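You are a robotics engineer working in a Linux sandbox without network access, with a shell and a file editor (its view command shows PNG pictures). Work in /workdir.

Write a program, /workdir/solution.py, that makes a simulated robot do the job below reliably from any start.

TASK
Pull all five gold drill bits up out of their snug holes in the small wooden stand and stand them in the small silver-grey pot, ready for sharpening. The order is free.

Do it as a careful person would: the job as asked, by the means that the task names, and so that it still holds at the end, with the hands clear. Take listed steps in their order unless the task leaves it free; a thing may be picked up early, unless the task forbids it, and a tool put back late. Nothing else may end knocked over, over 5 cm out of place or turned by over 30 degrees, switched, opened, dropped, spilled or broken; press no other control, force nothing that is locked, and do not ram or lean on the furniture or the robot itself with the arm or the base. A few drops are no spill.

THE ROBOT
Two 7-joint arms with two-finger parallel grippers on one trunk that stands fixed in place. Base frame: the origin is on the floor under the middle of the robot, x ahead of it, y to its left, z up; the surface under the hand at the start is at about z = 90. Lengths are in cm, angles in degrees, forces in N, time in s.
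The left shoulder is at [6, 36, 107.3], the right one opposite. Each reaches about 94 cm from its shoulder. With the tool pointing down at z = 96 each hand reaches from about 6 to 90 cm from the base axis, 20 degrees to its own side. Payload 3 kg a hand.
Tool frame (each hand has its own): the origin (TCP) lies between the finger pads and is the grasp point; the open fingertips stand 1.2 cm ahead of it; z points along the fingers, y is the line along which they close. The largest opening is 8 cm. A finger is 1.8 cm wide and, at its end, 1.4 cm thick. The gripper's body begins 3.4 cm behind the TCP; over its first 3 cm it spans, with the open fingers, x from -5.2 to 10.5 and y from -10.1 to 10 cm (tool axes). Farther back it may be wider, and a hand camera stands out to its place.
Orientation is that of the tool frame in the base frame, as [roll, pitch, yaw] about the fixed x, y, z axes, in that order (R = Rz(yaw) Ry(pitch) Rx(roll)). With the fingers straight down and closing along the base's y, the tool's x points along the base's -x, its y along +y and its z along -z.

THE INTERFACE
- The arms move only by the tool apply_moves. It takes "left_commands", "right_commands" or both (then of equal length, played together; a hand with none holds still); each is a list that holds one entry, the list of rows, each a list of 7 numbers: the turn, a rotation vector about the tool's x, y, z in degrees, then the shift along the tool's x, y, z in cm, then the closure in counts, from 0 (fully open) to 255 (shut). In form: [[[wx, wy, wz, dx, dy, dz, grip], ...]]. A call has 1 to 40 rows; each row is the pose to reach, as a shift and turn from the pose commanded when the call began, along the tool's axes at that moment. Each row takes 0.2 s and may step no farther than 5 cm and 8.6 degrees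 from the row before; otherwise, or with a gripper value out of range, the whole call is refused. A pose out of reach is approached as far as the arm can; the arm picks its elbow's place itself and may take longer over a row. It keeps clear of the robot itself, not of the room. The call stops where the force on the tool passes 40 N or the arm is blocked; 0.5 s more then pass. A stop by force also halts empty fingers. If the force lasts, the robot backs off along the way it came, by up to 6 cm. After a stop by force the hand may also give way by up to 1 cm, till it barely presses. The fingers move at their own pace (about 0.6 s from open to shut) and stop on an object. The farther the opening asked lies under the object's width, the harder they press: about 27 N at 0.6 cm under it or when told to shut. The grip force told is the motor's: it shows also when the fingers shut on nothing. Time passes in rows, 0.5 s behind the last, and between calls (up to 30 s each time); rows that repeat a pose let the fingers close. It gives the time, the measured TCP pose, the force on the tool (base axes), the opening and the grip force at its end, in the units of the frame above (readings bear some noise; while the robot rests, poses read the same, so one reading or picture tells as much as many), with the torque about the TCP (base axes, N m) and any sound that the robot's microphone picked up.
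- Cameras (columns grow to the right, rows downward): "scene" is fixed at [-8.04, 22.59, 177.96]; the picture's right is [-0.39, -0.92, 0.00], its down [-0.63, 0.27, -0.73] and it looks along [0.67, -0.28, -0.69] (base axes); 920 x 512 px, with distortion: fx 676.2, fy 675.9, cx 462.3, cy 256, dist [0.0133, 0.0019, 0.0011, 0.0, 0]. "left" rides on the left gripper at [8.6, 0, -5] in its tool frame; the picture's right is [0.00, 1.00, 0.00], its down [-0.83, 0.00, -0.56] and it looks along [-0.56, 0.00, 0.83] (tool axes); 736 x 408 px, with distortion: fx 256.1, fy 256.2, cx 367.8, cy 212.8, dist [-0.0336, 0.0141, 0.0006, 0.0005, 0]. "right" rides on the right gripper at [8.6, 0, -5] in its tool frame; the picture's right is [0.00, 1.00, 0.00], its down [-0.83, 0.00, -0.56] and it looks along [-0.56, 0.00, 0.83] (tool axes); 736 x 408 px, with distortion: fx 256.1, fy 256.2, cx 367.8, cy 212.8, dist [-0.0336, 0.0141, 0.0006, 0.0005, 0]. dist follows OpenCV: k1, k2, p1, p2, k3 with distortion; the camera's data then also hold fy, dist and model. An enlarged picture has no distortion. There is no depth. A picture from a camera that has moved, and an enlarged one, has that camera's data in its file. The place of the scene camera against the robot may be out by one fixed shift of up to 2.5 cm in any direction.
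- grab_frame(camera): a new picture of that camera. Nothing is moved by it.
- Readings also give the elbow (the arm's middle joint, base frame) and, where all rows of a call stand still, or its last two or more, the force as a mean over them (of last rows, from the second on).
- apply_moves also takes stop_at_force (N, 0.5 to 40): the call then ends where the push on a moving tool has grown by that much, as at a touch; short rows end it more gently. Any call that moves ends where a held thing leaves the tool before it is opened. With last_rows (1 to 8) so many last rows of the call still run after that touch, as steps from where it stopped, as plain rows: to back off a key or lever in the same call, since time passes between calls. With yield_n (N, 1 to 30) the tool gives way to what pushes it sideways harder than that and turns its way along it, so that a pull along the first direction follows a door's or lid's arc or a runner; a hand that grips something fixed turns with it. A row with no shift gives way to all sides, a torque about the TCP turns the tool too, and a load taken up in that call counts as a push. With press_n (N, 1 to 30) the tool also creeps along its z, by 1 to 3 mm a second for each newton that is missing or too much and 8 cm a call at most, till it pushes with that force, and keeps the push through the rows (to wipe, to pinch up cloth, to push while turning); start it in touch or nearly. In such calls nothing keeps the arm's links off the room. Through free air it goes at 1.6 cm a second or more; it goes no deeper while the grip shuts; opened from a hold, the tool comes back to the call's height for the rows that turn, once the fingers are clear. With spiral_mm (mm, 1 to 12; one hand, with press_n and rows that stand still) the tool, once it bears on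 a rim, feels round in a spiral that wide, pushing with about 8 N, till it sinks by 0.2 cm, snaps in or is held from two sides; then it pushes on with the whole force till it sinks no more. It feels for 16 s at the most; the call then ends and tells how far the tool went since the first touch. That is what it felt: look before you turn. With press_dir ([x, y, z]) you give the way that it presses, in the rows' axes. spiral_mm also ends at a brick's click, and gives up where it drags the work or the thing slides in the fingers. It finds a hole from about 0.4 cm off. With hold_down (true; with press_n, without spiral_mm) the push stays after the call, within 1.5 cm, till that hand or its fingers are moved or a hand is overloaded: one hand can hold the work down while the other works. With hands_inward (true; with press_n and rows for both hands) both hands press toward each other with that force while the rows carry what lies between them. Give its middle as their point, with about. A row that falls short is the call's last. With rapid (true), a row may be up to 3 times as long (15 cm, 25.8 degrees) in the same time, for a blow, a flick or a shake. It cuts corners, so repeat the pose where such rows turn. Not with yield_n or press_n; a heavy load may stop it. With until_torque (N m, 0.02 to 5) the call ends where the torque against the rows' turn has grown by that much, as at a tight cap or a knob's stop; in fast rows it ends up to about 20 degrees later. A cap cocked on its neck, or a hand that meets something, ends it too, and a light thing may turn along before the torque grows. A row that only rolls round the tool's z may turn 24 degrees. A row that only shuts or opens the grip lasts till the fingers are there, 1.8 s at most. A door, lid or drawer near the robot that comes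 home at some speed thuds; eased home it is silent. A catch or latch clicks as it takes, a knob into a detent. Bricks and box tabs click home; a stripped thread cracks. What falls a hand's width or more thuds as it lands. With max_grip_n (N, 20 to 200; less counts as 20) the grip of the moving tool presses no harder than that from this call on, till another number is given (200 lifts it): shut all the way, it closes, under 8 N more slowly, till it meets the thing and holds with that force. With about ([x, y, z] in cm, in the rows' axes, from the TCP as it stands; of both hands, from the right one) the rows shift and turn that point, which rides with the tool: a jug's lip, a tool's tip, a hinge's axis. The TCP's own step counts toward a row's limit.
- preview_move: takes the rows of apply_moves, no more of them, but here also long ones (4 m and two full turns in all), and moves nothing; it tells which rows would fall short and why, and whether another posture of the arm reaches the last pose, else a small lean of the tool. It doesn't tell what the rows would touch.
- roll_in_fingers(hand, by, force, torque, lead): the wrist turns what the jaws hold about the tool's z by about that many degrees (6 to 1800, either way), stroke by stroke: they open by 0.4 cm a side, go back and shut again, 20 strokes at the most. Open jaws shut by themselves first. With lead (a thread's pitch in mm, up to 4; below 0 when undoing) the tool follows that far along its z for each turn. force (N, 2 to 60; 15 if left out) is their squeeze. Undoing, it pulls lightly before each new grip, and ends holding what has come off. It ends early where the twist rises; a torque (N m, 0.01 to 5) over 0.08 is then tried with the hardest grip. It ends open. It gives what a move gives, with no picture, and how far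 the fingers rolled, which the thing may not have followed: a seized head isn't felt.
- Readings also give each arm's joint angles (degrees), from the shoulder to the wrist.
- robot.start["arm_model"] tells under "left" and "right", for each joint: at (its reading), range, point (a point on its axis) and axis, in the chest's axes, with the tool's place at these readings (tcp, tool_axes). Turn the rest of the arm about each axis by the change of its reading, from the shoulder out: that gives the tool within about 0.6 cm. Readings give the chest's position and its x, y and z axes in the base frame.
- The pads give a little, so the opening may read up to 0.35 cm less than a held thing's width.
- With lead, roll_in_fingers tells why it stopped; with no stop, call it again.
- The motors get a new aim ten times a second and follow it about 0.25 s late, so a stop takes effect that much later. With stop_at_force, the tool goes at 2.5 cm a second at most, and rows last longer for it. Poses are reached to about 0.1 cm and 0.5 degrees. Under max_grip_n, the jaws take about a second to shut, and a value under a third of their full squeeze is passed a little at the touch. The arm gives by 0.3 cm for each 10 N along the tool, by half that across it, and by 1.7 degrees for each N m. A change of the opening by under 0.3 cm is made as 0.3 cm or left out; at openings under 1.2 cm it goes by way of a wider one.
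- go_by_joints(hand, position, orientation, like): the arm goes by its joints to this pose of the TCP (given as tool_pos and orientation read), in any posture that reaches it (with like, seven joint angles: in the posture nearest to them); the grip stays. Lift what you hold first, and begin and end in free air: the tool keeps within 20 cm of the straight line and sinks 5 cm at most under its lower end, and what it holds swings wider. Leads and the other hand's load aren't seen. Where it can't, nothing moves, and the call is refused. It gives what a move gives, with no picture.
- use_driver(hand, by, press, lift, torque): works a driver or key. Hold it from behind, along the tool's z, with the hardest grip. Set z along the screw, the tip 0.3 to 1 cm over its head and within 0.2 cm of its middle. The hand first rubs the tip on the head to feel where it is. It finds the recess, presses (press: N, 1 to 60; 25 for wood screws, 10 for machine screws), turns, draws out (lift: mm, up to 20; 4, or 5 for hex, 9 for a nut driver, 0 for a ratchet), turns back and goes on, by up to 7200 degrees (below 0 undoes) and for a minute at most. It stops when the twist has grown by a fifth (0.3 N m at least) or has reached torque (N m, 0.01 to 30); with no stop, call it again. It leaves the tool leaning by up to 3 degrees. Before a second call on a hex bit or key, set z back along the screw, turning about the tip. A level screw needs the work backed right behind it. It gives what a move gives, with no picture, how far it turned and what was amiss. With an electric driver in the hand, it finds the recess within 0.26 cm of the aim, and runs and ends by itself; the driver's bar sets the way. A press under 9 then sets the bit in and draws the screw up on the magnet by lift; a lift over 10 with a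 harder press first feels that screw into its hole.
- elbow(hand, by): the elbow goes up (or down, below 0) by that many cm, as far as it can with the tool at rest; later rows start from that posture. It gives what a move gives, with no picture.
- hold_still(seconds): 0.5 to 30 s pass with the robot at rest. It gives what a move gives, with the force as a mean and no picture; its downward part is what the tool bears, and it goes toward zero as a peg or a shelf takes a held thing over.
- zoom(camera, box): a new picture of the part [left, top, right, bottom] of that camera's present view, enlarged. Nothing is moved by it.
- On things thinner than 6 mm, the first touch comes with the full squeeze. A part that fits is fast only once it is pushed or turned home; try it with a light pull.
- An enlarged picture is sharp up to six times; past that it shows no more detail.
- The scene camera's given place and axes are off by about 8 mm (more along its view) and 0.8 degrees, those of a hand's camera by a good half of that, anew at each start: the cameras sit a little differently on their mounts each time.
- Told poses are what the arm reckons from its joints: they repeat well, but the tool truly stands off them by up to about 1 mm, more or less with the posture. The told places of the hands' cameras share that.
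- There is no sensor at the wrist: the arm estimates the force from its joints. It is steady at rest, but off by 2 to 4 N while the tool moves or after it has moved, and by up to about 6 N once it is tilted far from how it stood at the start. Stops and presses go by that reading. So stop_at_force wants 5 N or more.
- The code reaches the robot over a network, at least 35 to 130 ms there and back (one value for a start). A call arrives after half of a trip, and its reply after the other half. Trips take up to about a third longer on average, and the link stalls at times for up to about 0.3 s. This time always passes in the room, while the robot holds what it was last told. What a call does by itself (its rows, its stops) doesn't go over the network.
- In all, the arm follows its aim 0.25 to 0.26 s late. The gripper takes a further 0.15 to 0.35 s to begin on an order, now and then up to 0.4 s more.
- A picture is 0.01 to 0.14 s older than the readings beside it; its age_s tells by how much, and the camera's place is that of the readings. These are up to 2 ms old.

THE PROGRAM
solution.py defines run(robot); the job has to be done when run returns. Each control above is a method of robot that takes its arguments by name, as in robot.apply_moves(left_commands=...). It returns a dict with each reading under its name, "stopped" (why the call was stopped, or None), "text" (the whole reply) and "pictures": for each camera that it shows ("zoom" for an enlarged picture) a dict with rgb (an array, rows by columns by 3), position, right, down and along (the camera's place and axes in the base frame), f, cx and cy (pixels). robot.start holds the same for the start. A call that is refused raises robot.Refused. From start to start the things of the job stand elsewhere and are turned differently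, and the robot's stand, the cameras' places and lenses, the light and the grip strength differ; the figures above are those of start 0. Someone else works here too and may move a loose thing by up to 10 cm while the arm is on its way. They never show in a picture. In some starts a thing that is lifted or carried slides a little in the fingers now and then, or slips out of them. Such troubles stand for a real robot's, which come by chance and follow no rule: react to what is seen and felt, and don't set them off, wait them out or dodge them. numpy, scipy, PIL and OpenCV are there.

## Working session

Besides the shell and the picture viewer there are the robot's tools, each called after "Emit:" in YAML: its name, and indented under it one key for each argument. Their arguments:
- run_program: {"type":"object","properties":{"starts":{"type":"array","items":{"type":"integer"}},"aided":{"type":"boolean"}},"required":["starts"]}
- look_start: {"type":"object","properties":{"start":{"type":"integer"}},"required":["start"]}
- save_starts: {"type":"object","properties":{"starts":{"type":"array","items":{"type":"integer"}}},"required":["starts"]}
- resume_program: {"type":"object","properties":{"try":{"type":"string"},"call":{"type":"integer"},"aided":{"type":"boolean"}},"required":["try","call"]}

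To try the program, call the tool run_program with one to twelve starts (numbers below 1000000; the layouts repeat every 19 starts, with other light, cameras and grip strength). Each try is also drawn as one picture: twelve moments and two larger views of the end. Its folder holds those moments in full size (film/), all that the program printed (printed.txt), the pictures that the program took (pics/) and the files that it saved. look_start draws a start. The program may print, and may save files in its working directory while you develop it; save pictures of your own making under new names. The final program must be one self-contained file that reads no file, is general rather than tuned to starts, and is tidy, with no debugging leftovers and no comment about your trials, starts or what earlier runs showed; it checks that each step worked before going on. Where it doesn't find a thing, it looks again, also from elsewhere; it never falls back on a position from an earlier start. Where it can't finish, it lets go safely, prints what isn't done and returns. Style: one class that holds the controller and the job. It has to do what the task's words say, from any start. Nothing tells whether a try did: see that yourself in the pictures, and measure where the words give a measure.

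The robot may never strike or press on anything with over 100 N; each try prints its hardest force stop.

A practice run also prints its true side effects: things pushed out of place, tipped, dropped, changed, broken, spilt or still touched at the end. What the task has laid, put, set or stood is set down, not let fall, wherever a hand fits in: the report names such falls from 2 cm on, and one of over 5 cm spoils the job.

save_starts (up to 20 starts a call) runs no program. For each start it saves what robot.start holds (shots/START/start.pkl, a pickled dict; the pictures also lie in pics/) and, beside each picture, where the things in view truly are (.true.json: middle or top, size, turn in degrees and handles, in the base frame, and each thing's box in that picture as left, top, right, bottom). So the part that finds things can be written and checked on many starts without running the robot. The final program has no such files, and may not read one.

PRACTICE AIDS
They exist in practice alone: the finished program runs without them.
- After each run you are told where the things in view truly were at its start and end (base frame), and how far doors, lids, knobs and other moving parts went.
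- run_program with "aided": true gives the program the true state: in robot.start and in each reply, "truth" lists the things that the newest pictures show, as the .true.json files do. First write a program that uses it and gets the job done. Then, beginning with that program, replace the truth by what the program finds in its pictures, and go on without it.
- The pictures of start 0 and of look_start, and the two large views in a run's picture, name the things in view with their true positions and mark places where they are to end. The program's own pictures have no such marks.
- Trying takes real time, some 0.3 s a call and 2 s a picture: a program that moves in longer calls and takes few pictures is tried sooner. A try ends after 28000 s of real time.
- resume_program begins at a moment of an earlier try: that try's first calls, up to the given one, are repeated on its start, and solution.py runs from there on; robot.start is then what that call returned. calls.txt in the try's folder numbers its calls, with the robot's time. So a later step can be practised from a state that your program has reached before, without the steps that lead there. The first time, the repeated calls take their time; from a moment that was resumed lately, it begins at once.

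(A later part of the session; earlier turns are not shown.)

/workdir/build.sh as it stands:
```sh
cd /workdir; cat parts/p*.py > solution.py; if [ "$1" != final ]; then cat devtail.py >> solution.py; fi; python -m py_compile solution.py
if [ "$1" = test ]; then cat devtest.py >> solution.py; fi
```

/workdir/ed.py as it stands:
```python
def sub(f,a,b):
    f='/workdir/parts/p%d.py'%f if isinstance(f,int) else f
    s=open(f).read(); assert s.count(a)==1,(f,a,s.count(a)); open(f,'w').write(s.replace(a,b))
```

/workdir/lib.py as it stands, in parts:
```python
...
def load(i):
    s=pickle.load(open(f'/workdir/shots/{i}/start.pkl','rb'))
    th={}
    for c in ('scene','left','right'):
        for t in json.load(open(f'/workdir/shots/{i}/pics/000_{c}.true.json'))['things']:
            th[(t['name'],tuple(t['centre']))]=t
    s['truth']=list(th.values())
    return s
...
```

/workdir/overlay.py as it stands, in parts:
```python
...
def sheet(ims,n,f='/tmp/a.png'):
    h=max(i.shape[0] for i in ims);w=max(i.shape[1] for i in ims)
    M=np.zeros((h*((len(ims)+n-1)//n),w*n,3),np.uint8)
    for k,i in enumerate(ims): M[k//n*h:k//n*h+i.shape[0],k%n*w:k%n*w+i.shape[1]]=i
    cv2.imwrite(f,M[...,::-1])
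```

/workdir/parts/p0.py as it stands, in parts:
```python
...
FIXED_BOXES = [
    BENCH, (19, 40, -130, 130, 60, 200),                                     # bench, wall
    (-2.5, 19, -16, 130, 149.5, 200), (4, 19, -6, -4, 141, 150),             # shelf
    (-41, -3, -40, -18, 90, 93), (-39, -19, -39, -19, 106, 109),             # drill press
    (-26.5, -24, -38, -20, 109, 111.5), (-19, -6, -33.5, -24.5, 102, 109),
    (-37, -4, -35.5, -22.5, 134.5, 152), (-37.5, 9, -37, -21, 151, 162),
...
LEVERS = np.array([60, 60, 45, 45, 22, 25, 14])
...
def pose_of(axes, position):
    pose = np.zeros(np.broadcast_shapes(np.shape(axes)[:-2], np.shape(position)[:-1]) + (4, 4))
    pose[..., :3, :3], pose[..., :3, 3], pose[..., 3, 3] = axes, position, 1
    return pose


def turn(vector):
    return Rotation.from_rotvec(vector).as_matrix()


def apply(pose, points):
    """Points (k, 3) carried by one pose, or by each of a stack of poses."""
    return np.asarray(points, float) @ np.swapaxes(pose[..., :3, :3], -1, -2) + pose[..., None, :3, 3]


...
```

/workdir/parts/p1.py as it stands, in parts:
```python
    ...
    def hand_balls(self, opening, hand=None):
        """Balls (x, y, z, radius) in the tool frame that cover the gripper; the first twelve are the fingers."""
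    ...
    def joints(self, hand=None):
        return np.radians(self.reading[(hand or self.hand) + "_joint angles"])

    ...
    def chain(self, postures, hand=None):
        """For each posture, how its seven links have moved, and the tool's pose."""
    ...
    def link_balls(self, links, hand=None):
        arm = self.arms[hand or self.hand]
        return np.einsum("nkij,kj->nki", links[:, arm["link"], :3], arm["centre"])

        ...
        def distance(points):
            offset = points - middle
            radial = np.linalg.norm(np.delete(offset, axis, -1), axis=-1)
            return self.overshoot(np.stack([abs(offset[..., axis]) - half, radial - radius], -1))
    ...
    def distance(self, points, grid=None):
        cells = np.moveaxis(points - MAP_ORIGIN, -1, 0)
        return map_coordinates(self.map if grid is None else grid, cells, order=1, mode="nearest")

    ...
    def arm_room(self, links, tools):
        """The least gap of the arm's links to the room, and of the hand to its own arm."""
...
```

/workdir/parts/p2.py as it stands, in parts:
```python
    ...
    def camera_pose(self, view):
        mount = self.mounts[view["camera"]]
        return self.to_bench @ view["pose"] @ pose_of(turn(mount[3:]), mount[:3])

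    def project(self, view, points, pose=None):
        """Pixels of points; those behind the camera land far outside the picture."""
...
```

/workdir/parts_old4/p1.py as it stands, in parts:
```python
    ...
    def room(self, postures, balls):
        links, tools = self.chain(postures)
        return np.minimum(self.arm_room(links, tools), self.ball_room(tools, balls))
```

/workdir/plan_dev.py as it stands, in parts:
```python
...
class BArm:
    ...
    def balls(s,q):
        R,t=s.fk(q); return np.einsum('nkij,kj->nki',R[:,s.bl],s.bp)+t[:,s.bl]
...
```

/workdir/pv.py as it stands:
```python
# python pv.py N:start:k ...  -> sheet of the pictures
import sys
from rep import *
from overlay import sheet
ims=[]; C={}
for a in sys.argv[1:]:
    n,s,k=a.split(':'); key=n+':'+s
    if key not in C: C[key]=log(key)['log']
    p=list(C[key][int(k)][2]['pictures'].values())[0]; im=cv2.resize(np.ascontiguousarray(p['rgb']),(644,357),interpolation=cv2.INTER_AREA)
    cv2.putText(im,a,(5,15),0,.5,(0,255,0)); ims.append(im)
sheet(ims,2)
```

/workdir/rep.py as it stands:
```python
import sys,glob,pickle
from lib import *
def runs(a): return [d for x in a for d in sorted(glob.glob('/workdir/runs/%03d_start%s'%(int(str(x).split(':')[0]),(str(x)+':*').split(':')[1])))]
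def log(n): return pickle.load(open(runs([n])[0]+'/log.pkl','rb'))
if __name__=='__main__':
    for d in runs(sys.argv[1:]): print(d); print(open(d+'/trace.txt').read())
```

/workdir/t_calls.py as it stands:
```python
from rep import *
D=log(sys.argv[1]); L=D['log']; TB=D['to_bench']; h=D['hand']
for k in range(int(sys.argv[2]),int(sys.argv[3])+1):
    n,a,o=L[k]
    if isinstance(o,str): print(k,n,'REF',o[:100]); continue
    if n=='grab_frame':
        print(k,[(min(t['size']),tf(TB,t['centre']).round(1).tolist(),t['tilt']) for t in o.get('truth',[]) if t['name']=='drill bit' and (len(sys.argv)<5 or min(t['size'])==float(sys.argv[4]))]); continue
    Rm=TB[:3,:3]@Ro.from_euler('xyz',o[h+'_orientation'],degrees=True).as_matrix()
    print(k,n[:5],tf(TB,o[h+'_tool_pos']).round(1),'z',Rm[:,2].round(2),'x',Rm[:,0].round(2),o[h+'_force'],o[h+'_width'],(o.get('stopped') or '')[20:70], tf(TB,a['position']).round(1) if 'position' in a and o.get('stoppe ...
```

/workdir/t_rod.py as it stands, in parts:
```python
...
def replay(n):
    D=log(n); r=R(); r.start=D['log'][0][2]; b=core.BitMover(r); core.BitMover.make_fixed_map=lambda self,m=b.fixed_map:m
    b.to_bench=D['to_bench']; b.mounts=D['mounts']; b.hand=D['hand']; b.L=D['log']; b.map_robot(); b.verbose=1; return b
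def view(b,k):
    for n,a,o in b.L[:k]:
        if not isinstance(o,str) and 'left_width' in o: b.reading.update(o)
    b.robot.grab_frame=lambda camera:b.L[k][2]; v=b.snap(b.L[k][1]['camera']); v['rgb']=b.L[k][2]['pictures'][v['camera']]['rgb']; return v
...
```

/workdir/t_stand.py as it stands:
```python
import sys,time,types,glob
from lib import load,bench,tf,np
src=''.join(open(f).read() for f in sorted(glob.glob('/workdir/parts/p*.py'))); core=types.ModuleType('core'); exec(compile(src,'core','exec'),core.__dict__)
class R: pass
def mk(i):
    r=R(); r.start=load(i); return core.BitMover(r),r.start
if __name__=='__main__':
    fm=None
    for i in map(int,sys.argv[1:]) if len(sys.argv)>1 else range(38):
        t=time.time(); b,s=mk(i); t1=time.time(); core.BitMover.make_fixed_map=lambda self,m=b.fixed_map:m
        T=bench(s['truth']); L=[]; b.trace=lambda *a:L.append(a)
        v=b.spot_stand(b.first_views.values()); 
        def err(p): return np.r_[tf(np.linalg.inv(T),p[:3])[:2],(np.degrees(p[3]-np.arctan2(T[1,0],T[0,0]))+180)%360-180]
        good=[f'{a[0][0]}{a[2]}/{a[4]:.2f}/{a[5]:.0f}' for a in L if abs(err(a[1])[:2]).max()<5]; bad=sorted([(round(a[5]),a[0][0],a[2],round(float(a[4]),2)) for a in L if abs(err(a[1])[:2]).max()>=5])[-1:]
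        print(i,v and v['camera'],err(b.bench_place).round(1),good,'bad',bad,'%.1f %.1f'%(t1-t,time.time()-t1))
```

```bash
cd /workdir && grep -n -B12 -A6 STOP runs/032_start60/trace.txt | cut -c1-170; k=$(grep STOP runs/032_start60/trace.txt | grep force | cut -d' ' -f1); python t_calls.py 32:60 $((k-5)) $((k+3)) 0.8; echo; sed -n '/FORCED/,$p' runs/032_start59/trace.txt | head -60 | cut -c1-170
```

```text
39-61 116 plan [-0. -0. 11.] 1.14 1.91 [-0.85 -1.57  0.03  0.39 -1.21 -0.02]
40-68 131 grip 1.0 0.79 [ 0.8 -1.1 -2. ] [  0.     0.05 101.8 ]
41-71 138 FORCED DROP at [-30.66  -9.67 116.7 ]
42-74 143 look 0.31 [-35.14  -5.43 117.03]
43-76 145 look 0.24 [-29.19  -5.44 108.4 ]
44-78 148 look 0.31 [-27.23  -9.45 110.37]
45-80 151 look 0.35 [-31.8   -4.71 107.57]
46-82 154 loose [-29.42  -9.28  90.41 -19.16  -3.25  90.39] [0.83 0.87 0.89] [0.99]
47-82 154 plan [-10.6    0.     0.78] 2.58 1.38 [-1.82  0.35  0.23  0.04 -0.34 -0.47]
48-91 174 grip 1.0 0.62 [-2.  -0.3  2.6] [-20.27  -3.94  91.14]
49-92 177 standing 1.25 [-2.35  0.48  0.01 -0.57 -0.51 -1.04]
50-92 177 look 2.08 [-37.96 -13.47 110.98]
51:94 STOP go_by_joints stopped (left hand): the force on the tool passed its limit at 50 N (the readings are from after the stop); the commanded pose is now the measured
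52-95 184 standing 0.98 [-0.76 -1.4  -0.36 -0.23 -0.68 -0.61]
53-95 184 look 1.63 [-43.65  -3.97 113.61]
54-98 187 pot_in [-48.11 -12.62] [-48.02 -12.68] 1.06 [-48.02 -12.68] 1.06
55-104 200 pot_in [-48.11 -12.62] [-48.98 -12.74] 0.0 [-48.22 -13.18] 0.63
56-104 200 down 1.0 0.34 [0.6 1.9 2.9]
57-106 206 look 0.52 [-52.18 -21.02 114.87]
89 apply [-20.3  -3.8  92.2] z [-0. -0. -1.] x [ 0.86  0.51 -0.  ] [-1.1, -1.0, -1.7] 2.11  
90 apply [-20.3  -3.9  91.2] z [-0.  0. -1.] x [ 0.86  0.5  -0.  ] [-2.0, -1.0, 0.5] 2.11  
91 apply [-20.3  -3.9  91.1] z [-0.  0. -1.] x [ 0.86  0.5  -0.  ] [-2.0, -0.3, 2.6] 0.62  
92 apply [-20.3  -3.9  99.5] z [-0.  0. -1.] x [ 0.86  0.5  -0.  ] [-0.9, -0.5, -2.1] 0.62  
93 go_by [-29.8  -7.7  99.1] z [-0.34 -0.07 -0.94] x [ 0.27  0.95 -0.17] [-1.3, -0.6, -2.8] 0.62  
94 go_by [-35.   -9.4 104.5] z [-0.48 -0.1  -0.87] x [-0.81  0.44  0.4 ] [-1.9, 1.4, -2.4] 0.62  the force on the tool passed its limit at 50 N (t [-38.  -13.5 111. ]
95 apply [-35.   -7.3 106.6] z [-0.48 -0.1  -0.87] x [-0.81  0.43  0.4 ] [-1.9, -2.8, -4.1] 0.62  
96 go_by [-38.   -6.3 110.5] z [-0.6  -0.09 -0.8 ] x [-0.77  0.34  0.54] [-1.9, -0.5, -3.5] 0.62  
97 go_by [-43.6  -4.  113.6] z [-0.79 -0.14 -0.6 ] x [-0.61  0.02  0.8 ] [-3.2, 0.0, -4.8] 0.62  

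57 115 FORCED DROP at [ -9.38   4.54 117.34]
60 122 look 0.34 [ -5.94  -1.66 111.82]
62 125 look 0.22 [-13.82  -0.18 108.39]
64 128 look 0.3 [ -4.49   7.35 103.86]
66 130 look 0.27 [ -2.96  14.61 107.31]
68 133 look 0.69 [-21.49  -4.74 106.33]
71 138 look 0.34 [ -7.17   4.02 107.27]
74 142 look 3.65 [-18.38  36.09 114.89]
76 146 look 0.2 [ -8.29  19.8  107.04]
78 149 look 0.32 [ -7.47  11.95 103.  ]
80 153 look 0.54 [ -4.58  10.62 108.51]
82 156 loose [ 2.16 14.36 90.96 -9.72 14.18 90.4 ] [-0.04 -0.03 -0.02] [0.12]
82 156 look 0.35 [ -6.5    5.45 109.32]
84 161 look 0.52 [  0.58   1.87 108.73]
86 164 loose [ 3.12 -3.18 90.55  1.83  8.6  91.61] [0.   0.05 0.26] [0.17]
86 164 look 6.57 [ -9.15 -14.43 110.32]
88 168 look 3.85 [ -1.06  17.19 115.01]
90 171 look 0.18 [ -4.55   7.21 102.48]
92 174 look 6.19 [ -8.9   22.53 110.08]
94 176 look 6.12 [-16.86  28.92 112.64]
96 179 look 0.31 [ -4.61  -1.21 107.87]
98 182 look 0.52 [  2.65  -0.7  109.4 ]
100 187 look 0.38 [ -0.29   0.7  107.38]
102 190 loose [  1.52  -0.63 103.53   1.73   3.94  92.54] [-0.09  0.69  0.83] [0.21]
102 190 look 0.17 [ -4.82   9.91 105.37]
104 193 look 6.21 [-11.31  25.24 116.84]
107 198 look 0.26 [ -2.51   6.19 115.97]
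109 200 look 0.33 [ -5.02   2.2  103.39]
111 203 look 0.34 [ -7.6    4.3  103.93]
114 208 look 0.64 [-11.27   6.59 107.72]
116 211 loose [-10.74   3.72  90.4  -21.06  -2.19  90.4 ] [0.59 0.8  0.83] [0.79]
116 211 plan [-10.6   0.    0.8] 2.9 7.11 [ 0.57 -0.76 -0.48  2.55  0.09  1.44]
116 211 plan [-10.08   0.     3.6 ] 3.08 3.85 [-1.55  0.18  0.34 -0.11  2.81  1.02]
116 211 plan [10.08  0.    3.6 ] 3.01 5.0 [-1.75  0.46  0.04  0.12 -0.31 -0.85]
125 238 grip 1.0 0.65 [ 1.1 -5.6  6.4] [-19.92  -1.78  91.45]
126 241 standing 3.44 [-0.2   1.65 -1.49 -0.72  2.69 -0.74]
126 241 look 1.61 [-19.43   1.51 105.93]
131 248 pot_in [-15.1    7.02] [-15.07   6.95] 1.29 [-15.07   6.95] 1.29
138 262 down 1.0 0.2 [ 0.4 -1.2 -0.8]
140 268 look 0.4 [ -9.82  11.95 115.86]
142 270 pot_in [-15.1    7.02] [-15.18   7.1 ] 1.26 [-15.18   7.09] 1.27
142 270 look 0.35 [ -8.83   0.04 110.51]
144 272 pot_in [-15.1    7.02] [-15.13   7.19] 1.38 [-15.13   7.18] 1.38
144 272 potted [0.64 0.7  0.68] [0.64 0.7  0.68] [-14.17   6.69 -16.07   6.71 -15.75   7.92]
144 272 plan [-0.  -0.  11.8] 0.83 4.74 [ 0.98 -1.41 -0.18 -0.39  2.04 -0.82]
144 272 plan [-4.99 -0.   10.69] 0.3 4.39 [ 1.27 -1.82 -0.22 -0.19  2.26 -0.14]
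144 272 plan [ 4.99 -0.   10.69] 0.3 4.39 [ 1.24 -1.78  0.35 -0.46 -0.89 -0.43]
144 272 plan [-8.34 -0.    8.34] 0.6 3.52 [ 1.2  -1.18  0.39  2.64  0.66 -0.67]
144 272 plan [ 8.34 -0.    8.34] 0.3 5.18 [ 1.78 -2.   -0.03 -2.7  -0.85 -0.23]
144 272 plan [-10.69  -0.     4.99] 0.75 3.85 [ 2.11 -1.83 -0.04  2.65  0.69 -0.85]
149 293 grip 1.0 0.9 [ 0.7 -0.1 -1.7] [ -0.    -2.95 102.64]
150 296 standing 4.7 [ 1.46 -2.09 -0.47  0.16  2.05 -0.51]
154 302 pot_in [-15.14   7.15] [-15.17   7.09] 1.4 [-15.17   7.09] 1.4
158 308 pot_in [-15.14   7.15] [-15.08   7.23] 1.43 [-15.08   7.23] 1.44
158 308 down 0.0 3.85 [-1.9  0.3 -1.8]
160 309 pot_in [-15.14   7.15] [-15.09   7.23] 1.36 [-15.09   7.23] 1.35
160 309 down 0.0 2.45 [ 1.5  0.8 -0.9]
162 311 pot_in [-15.14   7.15] [-15.13   7.29] 1.26 [-15.13   7.28] 1.31
162 311 down 0.0 1.15 [-0.8 -1.5 -2.2]
164 312 pot_in [-15.14   7.15] [-15.12   7.31] 1.07 [-15.12   7.31] 1.08
```

```bash
cd /workdir && cat > t_stop.py <<'E'
from t_rod import *
n,k=sys.argv[1],int(sys.argv[2]); b=replay(n); h=b.hand; np.set_printoptions(precision=2,suppress=True,linewidth=170)
print(b.L[k][2]['text'][:700])
q0=np.radians([o for _,_,o in b.L[:k] if not isinstance(o,str) and h+'_joint angles' in o][-1][h+'_joint angles']); q1=np.radians(b.L[k][1]['like']); qs=np.radians(b.L[k][2][h+'_joint angles'])
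print(np.degrees(q0),np.degrees(q1),np.degrees(qs),(qs-q0)/(q1-q0),sep='\n')
Q=np.linspace(q0,q1,11); links,tools=b.chain(Q); balls=b.hand_balls(.6)
for q,l,t in zip(Q,links,tools):
    P=core.apply(t,balls[:,:3]); g=b.distance(P,b.room_map)-balls[:,3]; C=b.link_balls(l[None])[0]; ga=b.distance(C,b.room_map)-b.arms[h]['radius']; ga[b.arms[h]['link']<2]=99
    print(t[:3,3],'hand %.1f'%g.min(),P[g.argmin()],'arm %.1f'%ga.min(),C[ga.argmin()],'foot',core.apply(t,[[-10.6,0,.8]])[0], 'self %.1f'%b.arm_room(l[None],t[None])[0])
E
python t_stop.py 32:60 94; ls runs/032_start60/film; python pv.py 32:60:76 32:60:80 32:60:98 32:60:74
```

```text
time: 182.5
left_tool_pos: [45.0, 19.72, 104.49]
left_orientation: [-161.2, -23.3, 151.4]
left_force: [-1.9, 1.4, -2.4]
left_moment: [0.08, -0.17, -0.43]
left_width: 0.62
left_grasp_force: 28.7
left_joint angles: [-9.3, -4.4, 25.1, 125.3, 15.1, 85.7, -14.2]
left_elbow: [11.51, 33.39, 139.42]
right_tool_pos: [25.28, -20.12, 137.29]
right_orientation: [179.9, 0.1, 177.8]
right_force: [1.3, 0.1, 0.4]
right_moment: [0.06, -0.3, -0.08]
right_width: 7.99
right_grasp_force: 0.0
right_joint angles: [37.2, -44.4, 1.0, 111.8, 0.8, 112.4, 40.4]
right_elbow: [-7.01, -45.7, 135.71]
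chest position: [0.01, 0.0, 107.3]
chest axes: [[1.0, -0.0001, -0.0001], [0.0001, 1.0, -0.0001], [0.0001, 0.0001, 1.0]]
stop
[ -9.2   2.1  24.2 126.4   9.   70.1 -96.8]
[-25.85  -8.56  33.02 126.47  45.03 101.15  32.26]
[ -9.3  -4.4  25.1 125.3  15.1  85.7 -14.2]
[  0.01   0.61   0.1  -15.85   0.17   0.5    0.64]
[-29.76  -7.72  99.05] hand 5.0 [-24.89   1.69 103.78] arm 4.9 [-32.09 -11.74 122.3 ] foot [-32.91 -17.81 100.15] self 4.2
[-30.77  -7.98  99.91] hand 4.0 [-28.05   2.18 104.81] arm 5.4 [-31.83 -11.19 123.38] foot [-31.23 -18.57 100.69] self 4.7
[-31.76  -8.34 100.85] hand 4.2 [-31.13   1.97 106.12] arm 6.0 [-31.6  -10.62 124.45] foot [-29.6  -18.75 101.03] self 5.3
[-32.7   -8.81 101.86] hand 5.2 [-33.95   1.13 107.72] arm 6.5 [-31.39 -10.04 125.5 ] foot [-28.21 -18.41 101.18] self 5.8
[-33.6   -9.35 102.94] hand 4.5 [-36.57 -14.34 111.55] arm 7.0 [-31.22  -9.44 126.53] foot [-27.21 -17.65 101.16] self 6.3
[-34.46  -9.96 104.1 ] hand 3.9 [-35.28 -15.9  112.58] arm 7.0 [-55.72   2.47 141.15] foot [-26.74 -16.59 101.04] self 6.3
[-35.26 -10.62 105.34] hand 3.9 [-33.8  -17.04 113.37] arm 7.0 [-56.25   2.48 141.43] foot [-26.85 -15.36 100.89] self 6.3
[-36.01 -11.31 106.65] hand 4.0 [-32.38 -16.41 113.1 ] arm 7.0 [-56.77   2.46 141.69] foot [-27.58 -14.1  100.81] self 6.3
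[-36.71 -12.03 108.03] hand 4.2 [-31.35 -16.75 113.49] arm 7.0 [-57.29   2.41 141.93] foot [-28.88 -12.91 100.89] self 6.3
[-37.36 -12.75 109.47] hand 3.8 [-29.8  -18.13 114.15] arm 7.0 [-57.79   2.32 142.16] foot [-30.7  -11.89 101.23] self 6.3
[-37.96 -13.47 110.98] hand 3.3 [-29.05 -17.89 113.98] arm 7.0 [-58.28   2.2  142.36] foot [-32.92 -11.1  101.93] self 6.3
00_0s.png
01_21s.png
02_36s.png
03_59s.png
04_78s.png
05_98s.png
06_120s.png
07_145s.png
08_172s.png
09_224s.png
10_279s.png
11_329s.pngTraceback (most recent call last):
  File "/workdir/pv.py", line 9, in <module>
    p=list(C[key][int(k)][2]['pictures'].values())[0]; im=cv2.resize(np.ascontiguousarray(p['rgb']),(644,357),interpolation=cv2.INTER_AREA)
      ~~~~~~~~~~~~~~~~~~~~~~~~~~~~~~~~~~~~~~~~~~~~^^^
IndexError: list index out of range
```

View /tmp/a.png

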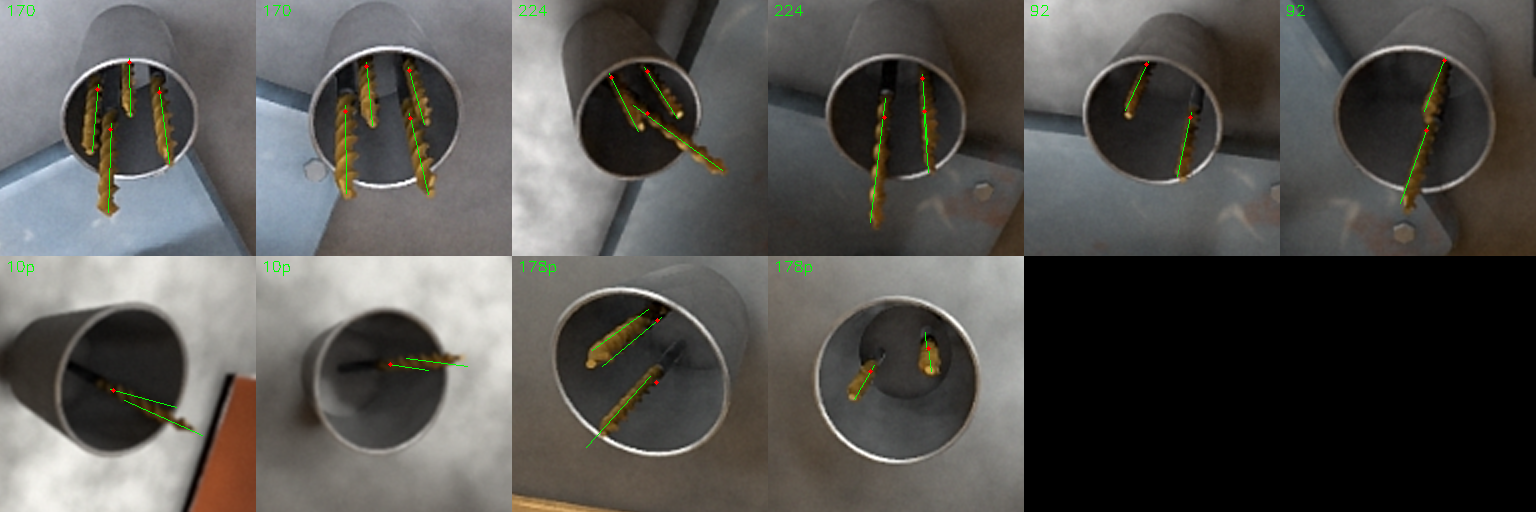

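```bash
cd /workdir && cat > t_like.py <<'E'
from rep import *
R=[]
for d in runs(sys.argv[1:]):
    D=pickle.load(open(d+'/log.pkl','rb')); q={}
    for k,(n,a,o) in enumerate(D['log']):
        if isinstance(o,str): continue
        if n=='go_by_joints':
            h=a['hand']; e=np.array(o[h+'_joint angles'])-a['like']; R.append((abs(e).max(),d[-12:],k,bool(o['stopped']),e.round(0).tolist(),(np.array(a['like'])-q[h]).round(0).tolist()))
        for h in('left','right'):
            if h+'_joint angles' in o: q[h]=np.array(o[h+'_joint angles'])
print(len(R),np.percentile([r[0] for r in R],[50,90,99,99.9]))
for r in sorted(R,key=lambda r:-r[0])[:25]: print(r)
E
python t_like.py 30 31 32; python -c "
from rep import *
L=log('32:60')['log']; print(L[94][2]['text'][680:]); print([k for k in range(70,105) if L[k][0]=='grab_frame']); print(L[93][2]['time'],L[94][2]['time'])"
```

```text
1342 [ 1.22  3.61  7.14 31.78]
(np.float64(46.45519031756055), '/032_start60', 94, True, [17.0, 4.0, -8.0, -1.0, -30.0, -15.0, -46.0], [-17.0, -11.0, 9.0, 0.0, 36.0, 31.0, 129.0])
(np.float64(35.74206437490774), '/032_start49', 133, True, [-10.0, 16.0, -8.0, -14.0, 5.0, -5.0, 36.0], [14.0, -21.0, 11.0, 19.0, -7.0, 7.0, -47.0])
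(np.float64(24.11278756982891), '/031_start43', 76, False, [24.0, 0.0, -24.0, -0.0, 2.0, 0.0, -2.0], [-23.0, 6.0, 23.0, 2.0, 7.0, -7.0, -55.0])
(np.float64(9.879786882769565), '/032_start49', 98, False, [-10.0, -0.0, 10.0, 0.0, 1.0, -0.0, -0.0], [8.0, -2.0, -9.0, 9.0, 4.0, -12.0, 111.0])
(np.float64(9.651554115088704), '030_start114', 100, False, [10.0, 0.0, -9.0, -0.0, -1.0, 0.0, 1.0], [-9.0, 0.0, 10.0, -0.0, -1.0, -0.0, -2.0])
(np.float64(9.451554115088705), '030_start114', 97, False, [9.0, 0.0, -9.0, -0.0, -1.0, 0.0, 1.0], [-10.0, -3.0, 7.0, 12.0, 3.0, 7.0, -30.0])
(np.float64(9.261464719725051), '/032_start49', 112, False, [9.0, 0.0, -9.0, -0.0, -0.0, 0.0, -1.0], [-10.0, 8.0, 8.0, 4.0, 9.0, 3.0, -7.0])
(np.float64(9.047428742740005), '/031_start45', 144, False, [9.0, 0.0, -9.0, -0.0, -0.0, 0.0, 1.0], [-4.0, -14.0, 19.0, 7.0, -4.0, 12.0, -100.0])
(np.float64(8.247001071984506), '030_start126', 4, False, [8.0, -0.0, -8.0, 0.0, -0.0, -0.0, 0.0], [4.0, 16.0, 3.0, -8.0, 7.0, 0.0, -72.0])
(np.float64(7.909551237432559), '030_start148', 63, False, [-8.0, -0.0, 8.0, 0.0, 1.0, -0.0, -0.0], [4.0, -24.0, -12.0, 17.0, -5.0, 4.0, -28.0])
(np.float64(7.646281647314526), '/032_start49', 22, False, [8.0, 0.0, -7.0, 0.0, -1.0, -0.0, 1.0], [-6.0, 4.0, 6.0, -4.0, -7.0, -2.0, -24.0])
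(np.float64(7.429553849130304), '/031_start49', 192, False, [-7.0, -0.0, 7.0, -0.0, -1.0, 0.0, 1.0], [5.0, 37.0, -29.0, -34.0, 10.0, -18.0, 121.0])
(np.float64(7.399957294994181), '/031_start43', 112, False, [7.0, 0.0, -7.0, 0.0, -0.0, 0.0, 0.0], [-7.0, 3.0, 9.0, 1.0, -9.0, -18.0, 98.0])
(np.float64(7.288246487058002), '030_start144', 100, False, [-7.0, 0.0, 7.0, -0.0, -0.0, 0.0, 0.0], [-0.0, 23.0, -8.0, -19.0, 5.0, -3.0, 70.0])
(np.float64(6.932343245416447), '/032_start57', 71, False, [-7.0, 0.0, 7.0, -0.0, -1.0, 0.0, 1.0], [4.0, -2.0, 1.0, 15.0, -2.0, -15.0, -141.0])
(np.float64(6.900892989257905), '/032_start49', 185, False, [7.0, 0.0, -7.0, -0.0, 1.0, 0.0, -1.0], [-13.0, 20.0, -1.0, -20.0, 14.0, 1.0, -17.0])
(np.float64(6.829072621099559), '/032_start57', 88, False, [-7.0, 0.0, 7.0, -0.0, 0.0, 0.0, -0.0], [4.0, -13.0, -12.0, 18.0, 13.0, -24.0, 42.0])
(np.float64(6.548872940985937), '030_start114', 112, False, [6.0, -0.0, -7.0, 0.0, 1.0, -0.0, -1.0], [-10.0, 5.0, 0.0, -6.0, -12.0, 15.0, 8.0])
(np.float64(6.537427942376887), '/031_start43', 110, False, [-7.0, -0.0, 6.0, 0.0, 1.0, 0.0, -0.0], [8.0, -9.0, -8.0, 7.0, 17.0, -2.0, 57.0])
(np.float64(6.367402467271379), '030_start130', 62, False, [-6.0, 0.0, 6.0, -0.0, -0.0, 0.0, -0.0], [16.0, -17.0, 0.0, 16.0, -13.0, -6.0, 10.0])
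(np.float64(6.309937697340789), '030_start126', 135, False, [-6.0, -0.0, 6.0, 0.0, -1.0, -0.0, 0.0], [13.0, -11.0, 1.0, 1.0, 2.0, 18.0, -25.0])
(np.float64(6.263667936188499), '/032_start57', 167, False, [-6.0, 0.0, 6.0, -0.0, 0.0, 0.0, -0.0], [-3.0, -29.0, -10.0, 31.0, 8.0, -1.0, -6.0])
(np.float64(6.246439306916789), '/032_start57', 170, False, [-6.0, -0.0, 6.0, -0.0, 0.0, 0.0, -0.0], [6.0, -1.0, -6.0, 0.0, -2.0, 1.0, -1.0])
(np.float64(6.097442729410642), '030_start148', 113, False, [6.0, 0.0, -6.0, 0.0, 1.0, -0.0, -1.0], [-14.0, 24.0, 24.0, -15.0, 4.0, -1.0, 70.0])
(np.float64(6.016753957189409), '030_start109', 4, False, [6.0, 0.0, -6.0, 0.0, -1.0, -0.0, 0.0], [-18.0, 21.0, 21.0, -8.0, -4.0, -23.0, -93.0])
, 0.0001, 1.0]]
stops so far: 1, the hardest at 50 N
stopped (left hand): the force on the tool passed its limit at 50 N (the readings are from after the stop); the commanded pose is now the measured one
[76, 78, 80, 82, 98, 104]
179.6 182.5
```

```bash
cd /workdir && cat > t_stop2.py <<'E'
from t_rod import *
n,k=sys.argv[1],int(sys.argv[2]); b=replay(n); h=b.hand
q0=np.radians([o for _,_,o in b.L[:k] if not isinstance(o,str) and h+'_joint angles' in o][-1][h+'_joint angles']); q1=np.radians(b.L[k][1]['like'])
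def wire(im,v,box,s):
    import itertools
    C=np.array(list(itertools.product(box[0:2],box[2:4],box[4:6])),float)
    for i in range(8):
        for j in range(i):
            if (C[i]!=C[j]).sum()==1:
                P=np.linspace(C[i],C[j],30); loc=core.apply(np.linalg.inv(b.camera_pose(v)),P); P=P[loc[:,2]>3]
                if len(P)>1: cv2.polylines(im,[np.int32(b.project(v,P)*s)],False,(0,255,0),1)
ims=[]
for j in map(int,sys.argv[3:]):
    v=view(b,j) if j else dict(b.first_views['scene'],rgb=b.L[0][2]['pictures']['scene']['rgb']); s=760/v['rgb'].shape[1]; im=cv2.resize(v['rgb'],(760,422),interpolation=cv2.INTER_CUBIC)
    for box in core.FIXED_BOXES[4:12]: wire(im,v,box,s)
    ims.append(im)
sheet(ims,2)
E
python t_stop2.py 32:60 94 0 76 78 80 82 98; python - <<'E'
from rep import *
R=[]
for d in runs(['32']):
    D=pickle.load(open(d+'/log.pkl','rb')); q={}; prev=None
    for k,(n,a,o) in enumerate(D['log']):
        if isinstance(o,str): continue
        if n=='go_by_joints' and prev=='go_by_joints': R.append((abs(np.array(a['like'])-q[a['hand']]).max(),o['time']-t))
        for h in('left','right'):
            if h+'_joint angles' in o: q[h]=np.array(o[h+'_joint angles'])
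        t=o.get('time',0); prev=n
R=np.array(sorted(R)); print(R[::6].round(1).tolist())
E
```

```text
[[2.9, 0.8], [7.3, 0.9], [9.0, 1.1], [11.7, 1.0], [12.5, 1.1], [14.5, 1.2], [15.8, 1.4], [18.3, 1.3], [19.4, 2.0], [20.8, 1.5], [22.2, 1.3], [23.1, 1.7], [24.3, 1.5], [26.3, 1.5], [27.8, 1.6], [29.2, 1.5], [31.0, 1.6], [32.1, 2.2], [33.4, 1.6], [34.1, 1.6], [35.2, 1.6], [36.7, 1.8], [38.2, 1.7], [41.3, 1.8], [44.5, 1.8], [46.5, 1.9], [48.5, 1.9], [66.8, 2.5], [85.1, 2.8]]
```

View /tmp/a.png

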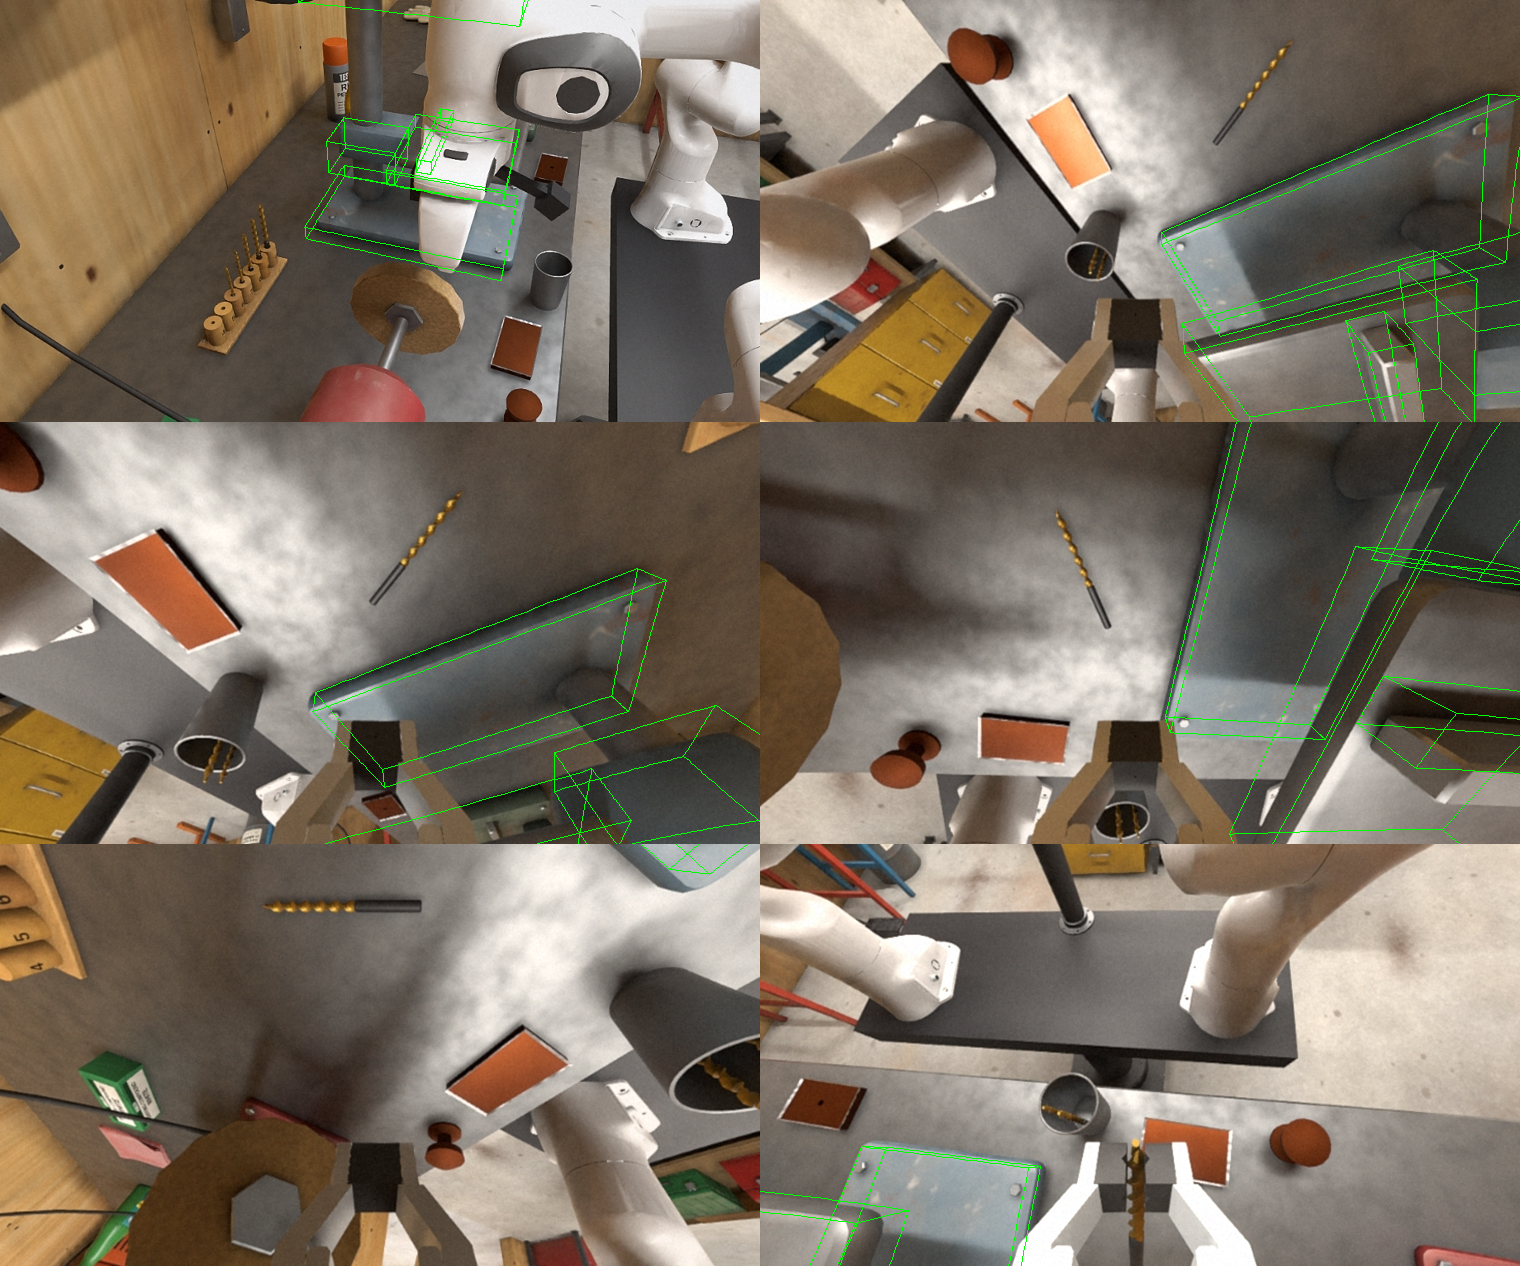

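```bash
cd /workdir && cat >> t_stop.py <<'E'
print('extrapolated')
Q=q0+np.linspace(.6,1.7,12)[:,None]*(qs-q0); links,tools=b.chain(Q); goal=b.chain(q1)[1][0]
for q,l,t in zip(Q,links,tools):
    P=core.apply(t,balls[:,:3]); g=b.distance(P,b.room_map)-balls[:,3]; C=b.link_balls(l[None])[0]; ga=b.distance(C,b.room_map)-b.arms[h]['radius']; ga[b.arms[h]['link']<2]=99
    print(t[:3,3],'hand %.1f'%g.min(),P[g.argmin()],'arm %.1f'%ga.min(),C[ga.argmin()],'ang',np.degrees(core.Rotation.from_matrix(t[:3,:3]@goal[:3,:3].T).magnitude()).round(0))
ts=b.chain(qs)[1][0]; Q=np.linspace(q0,q1,41); T=b.chain(Q)[1]
print([(round(float(s),2),np.linalg.norm((t-ts)[:3,3]).round(1).item(),np.degrees(core.Rotation.from_matrix(t[:3,:3]@ts[:3,:3].T).magnitude()).round(0).item()) for s,t in zip(np.linspace(0,1,41),T)][18:32])
E
python t_stop.py 32:60 94 | sed -n '/extrapolated/,$p'
```

```text
extrapolated
[-32.82  -8.67 102.25] hand 4.3 [-37.56 -13.96 109.83] arm 4.5 [-32.92 -12.3  125.68] ang 92.0
[-33.35  -8.85 102.8 ] hand 3.2 [-37.13 -15.12 110.16] arm 4.4 [-33.08 -12.39 126.24] ang 84.0
[-33.89  -9.02 103.35] hand 2.4 [-36.6  -16.16 110.4 ] arm 4.3 [-33.26 -12.49 126.8 ] ang 76.0
[-34.44  -9.2  103.91] hand 1.7 [-36.   -17.04 110.54] arm 4.3 [-33.44 -12.58 127.35] ang 68.0
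[-35.    -9.38 104.47] hand 1.2 [-35.34 -17.76 110.6 ] arm 4.1 [-39.55 -12.13 131.73] ang 61.0
[-35.56  -9.57 105.03] hand 1.0 [-34.67 -18.3  110.59] arm 3.8 [-39.79 -12.23 132.22] ang 54.0
[-36.13  -9.75 105.6 ] hand 0.8 [-33.99 -18.66 110.5 ] arm 3.5 [-40.04 -12.32 132.7 ] ang 47.0
[-36.7   -9.94 106.17] hand 0.6 [-33.35 -18.83 110.35] arm 3.2 [-40.29 -12.41 133.18] ang 41.0
[-37.29 -10.13 106.74] hand 0.4 [-32.76 -18.83 110.16] arm 3.0 [-40.55 -12.51 133.65] ang 36.0
[-37.87 -10.32 107.32] hand 0.2 [-32.25 -18.65 109.94] arm 2.7 [-40.82 -12.6  134.12] ang 33.0
[-38.47 -10.5  107.89] hand 0.3 [-31.84 -18.29 109.7 ] arm 2.5 [-41.1  -12.7  134.59] ang 31.0
[-39.07 -10.69 108.48] hand 0.5 [-31.54 -17.78 109.47] arm 2.3 [-41.38 -12.79 135.06] ang 31.0
[(0.45, 1.4, 23.0), (0.48, 1.1, 21.0), (0.5, 0.9, 19.0), (0.53, 0.8, 18.0), (0.55, 0.9, 17.0), (0.58, 1.2, 17.0), (0.6, 1.5, 18.0), (0.62, 1.9, 20.0), (0.65, 2.3, 21.0), (0.68, 2.7, 24.0), (0.7, 3.1, 26.0), (0.73, 3.5, 29.0), (0.75, 3.9, 31.0), (0.78, 4.3, 34.0)]
```

```bash
cd /workdir && cat > t_like2.py <<'E'
from rep import *
np.set_printoptions(suppress=True,linewidth=200)
R=[]
for d in sorted(glob.glob('runs/0*')):
    try: D=pickle.load(open(d+'/log.pkl','rb'))
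    except Exception: continue
    if not isinstance(D,dict) or 'log' not in D: continue
    q={}; prev=None
    for k,(n,a,o) in enumerate(D['log']):
        if isinstance(o,str): 
            if n=='go_by_joints': R.append(('ref',o[:150]))
            continue
        if n=='go_by_joints' and 'like' in a:
            h=a['hand']; dq=np.array(a['like'])-q[h]; m=np.array(o[h+'_joint angles'])-q[h]; s=m@dq/(dq@dq)
            if o['stopped']: print(d[5:],k,o['stopped'][20:62],'s %.2f'%s,'dq',dq.round(0),'off',(m-s*dq).round(0),'q0',q[h].round(0))
            elif prev=='go_by_joints': R.append((abs(m).max(),o['time']-t,d[5:],k,dq.round(0).tolist(),q[h].round(0).tolist()))
        for h in('left','right'):
            if h+'_joint angles' in o: q[h]=np.array(o[h+'_joint angles'])
        t=o.get('time',0); prev=n
import collections,re
print(collections.Counter(re.sub(r'[\d.]+','#',r[1]) for r in R if r[0]=='ref'))
R=[r for r in R if r[0]!='ref']; A=np.array([r[:2] for r in R]); np.save('/tmp/dur.npy',A)
for lo in range(0,200,15):
    a=A[(A[:,0]>=lo)&(A[:,0]<lo+15)]
    if len(a): print(lo,len(a),np.percentile(a[:,1],[0,50,90,100]).round(1))
E
python t_like2.py
```

```text
013_start12 73 : the held thing left the tool; the comman s 0.77 dq [ 1. -2.  2.  1.  4.  4. -2.] off [ 0. -0.  0.  0. -0. -0. -0.] q0 [-63.  31. -31.  60.  13. 119. -48.]
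013_start15 225  the held thing left the tool; the command s 0.54 dq [ -3. -12.  -3.  27. -10.  14. -19.] off [-1.  0. -1. -0.  2. -1. -2.] q0 [-13. -41. -39. 115. -25.  88. -51.]
013_start8 185  the held thing left the tool; the command s 0.96 dq [  6.   9. -12.  -5.  -6.  -3. -97.] off [ 2.  0. -2. -0. -1. -0.  0.] q0 [  2. -23.  14. 131.   6.  71.  93.]
022_start42 20 : the held thing left the tool; the comman s 1.00 dq [  7. -10.   4.  10. -17.  -4.  -1.] off [-1. -0.  2.  0. -0. -0.  1.] q0 [ -9.  23. -32.  90.  13.  71. -86.]
022_start51 97  the held thing left the tool; the command s 1.01 dq [ 33.   4. -23.  17. -20.  -3.  59.] off [ 0. -2.  1.  0. -2. -2. -0.] q0 [ 30.  51. -82.  87.  76.  81. -81.]
025_start45 96  the force on the tool passed its limit at s 0.58 dq [  8.   0.  -1.  -2.   5.   1. -41.] off [-1.  0.  1.  0.  0. -1. -0.] q0 [ -2. -29. -52. 136. -30.  60. -13.]
025_start46 4  the force on the tool passed its limit at s 0.95 dq [ 11.  20.  10. -12.  15. -20.  14.] off [-0.  1.  1. -1. -1.  1.  1.] q0 [  6.   3.   3. 100.  -1.  70. -75.]
025_start48 153  the held thing left the tool; the command s 1.01 dq [ 12. -18.   7.  29. -16.   0.  16.] off [ 1.  0. -1. -0. -0.  0.  0.] q0 [-35.  18.   3.  84.  25.  66. -36.]
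025_start48 165  the force on the tool passed its limit at s 0.81 dq [  4.  -5.   4.  12. -12.  -2.  -4.] off [ 1. -0. -1.  0.  1. -0. -1.] q0 [ -26.   10.    8.  112.   14.   53. -178.]
025_start48 185  the force on the tool passed its limit at s 0.66 dq [ 2.  1.  2.  8. -3. -9. -9.] off [-0. -0. -0. -0.  1.  0. -1.] q0 [-18.   4.   4. 116.   5.  60.   7.]
025_start48 219  the force on the tool passed its limit at s 0.65 dq [ -3.   3.   7.   5.   4.  -2. -21.] off [ 3. -0. -3.  0.  1. -0. -1.] q0 [ -27.    2.   13.  119.   -3.   53. -161.]
025_start48 222  the force on the tool passed its limit at s 0.76 dq [ 4.  5. -1.  1.  1. -3. -5.] off [-2.  1.  2.  0.  0. -0. -1.] q0 [ -27.    0.   13.  123.    2.   54. -178.]
029_start48 81  the held thing left the tool; the command s 0.42 dq [10. -8.  5. 18.  1. -5. 36.] off [-2. -0.  2. -0.  0.  0.  0.] q0 [-17.  -9.   5. 110.   4.  95.  37.]
031_start47 150  the held thing left the tool; the command s 0.94 dq [ -7. -11.  12.  16.  -5.  -3. -22.] off [ 3. -0. -2.  1. -1. -0. -1.] q0 [  -2.   -6.   11.   99.   15.  109. -150.]
031_start49 24  the force on the tool passed its limit at s 0.87 dq [-10.  11.  16.   7.  18. -13. -14.] off [-1.  1.  1. -2. -1.  1.  0.] q0 [ 17. -38.  40. 144. -11.  75.  38.]
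032_start49 133  the held thing left the tool; the command s 0.24 dq [ 14. -21.  11.  19.  -7.   7. -47.] off [-0. -0. -0.  0.  0. -0. -0.] q0 [ 19. -17.  -1. 114.   5.  89.  30.]
032_start60 94  the force on the tool passed its limit at s 0.59 dq [-17. -11.   9.   0.  36.  31. 129.] off [ 10.  -0.  -4.  -1. -15.  -3.   6.] q0 [ -9.   2.  24. 126.   9.  70. -97.]
Counter({'it found no way there; nothing moved': 54})
0 352 [0.8 1.1 1.8 2. ]
15 735 [1.1 1.4 2.  2.5]
30 515 [1.4 1.7 2.  3. ]
45 200 [1.8 2.  2.2 2.9]
60 85 [2.2 2.4 2.5 3.1]
75 66 [2.5 2.8 2.9 3.8]
90 39 [2.8 3.  3.2 3.3]
105 20 [3.2 3.4 3.6 4.1]
120 7 [3.6 3.7 3.8 3.9]
135 3 [4.  4.  4.1 4.1]
150 1 [4.6 4.6 4.6 4.6]
```

```bash
cd /workdir && cat > t_like3.py <<'E'
from t_rod import *
Ro=core.Rotation
for n,k in (('13:15',225),('13:8',185),('25:45',96),('29:48',81),('31:49',24),('32:49',133),('32:60',94)):
    b=replay(n); h=b.hand
    q0=np.radians([o for _,_,o in b.L[:k] if not isinstance(o,str) and h+'_joint angles' in o][-1][h+'_joint angles']); q1=np.radians(b.L[k][1]['like']); qs=np.radians(b.L[k][2][h+'_joint angles'])
    S=np.linspace(0,1,101); T=b.chain(q0+S[:,None]*(q1-q0))[1]; ts=b.chain(qs)[1][0]
    rv=Ro.from_matrix(T[0,:3,:3].T@T[-1,:3,:3]).as_rotvec(); C=core.pose_of(T[0,:3,:3]@core.turn(S[:,None]*rv),np.linspace(T[0,:3,3],T[-1,:3,3],101))
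    out=[]
    for X in (T,C):
        dp=np.linalg.norm((X-ts)[:,:3,3],axis=1); da=np.degrees(Ro.from_matrix(X[:,:3,:3]@ts[:3,:3].T).magnitude()); i=(dp+da/5).argmin(); out.append('s %.2f dp %.1f da %.1f'%(S[i],dp[i],da[i]))
    print(n,k,'joint:',out[0],'| cart:',out[1])
E
python t_like3.py
```

```text
13:15 225 joint: s 0.55 dp 0.1 da 2.8 | cart: s 0.55 dp 1.0 da 1.8
13:8 185 joint: s 0.96 dp 0.1 da 0.3 | cart: s 0.96 dp 0.1 da 0.3
25:45 96 joint: s 0.58 dp 0.1 da 0.5 | cart: s 0.57 dp 0.1 da 0.3
29:48 81 joint: s 0.43 dp 0.1 da 0.4 | cart: s 0.43 dp 0.8 da 0.7
31:49 24 joint: s 0.88 dp 0.8 da 1.2 | cart: s 0.89 dp 0.9 da 1.5
32:49 133 joint: s 0.24 dp 0.1 da 0.3 | cart: s 0.25 dp 1.1 da 1.3
32:60 94 joint: s 0.54 dp 0.9 da 17.4 | cart: s 0.54 dp 1.9 da 20.2
```

```bash
cd /workdir && python - <<'E'
from ed import sub
sub(3,'''            postures = np.linspace(start, end, int(abs((end - start) * LEVERS).max()) + 2)
''','''            postures = np.linspace(start, end, int(abs((end - start) * LEVERS.clip(45)).max()) + 2)
''')
sub(3,'''        """Take the arm to a posture, round whatever is in the way, and by feel where the hand has little room."""''',
'''        """Take the arm to a posture in short swings, round whatever is in the way, and by feel where room is tight."""''')
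E
sh build.sh
```

```text
(no output)
```

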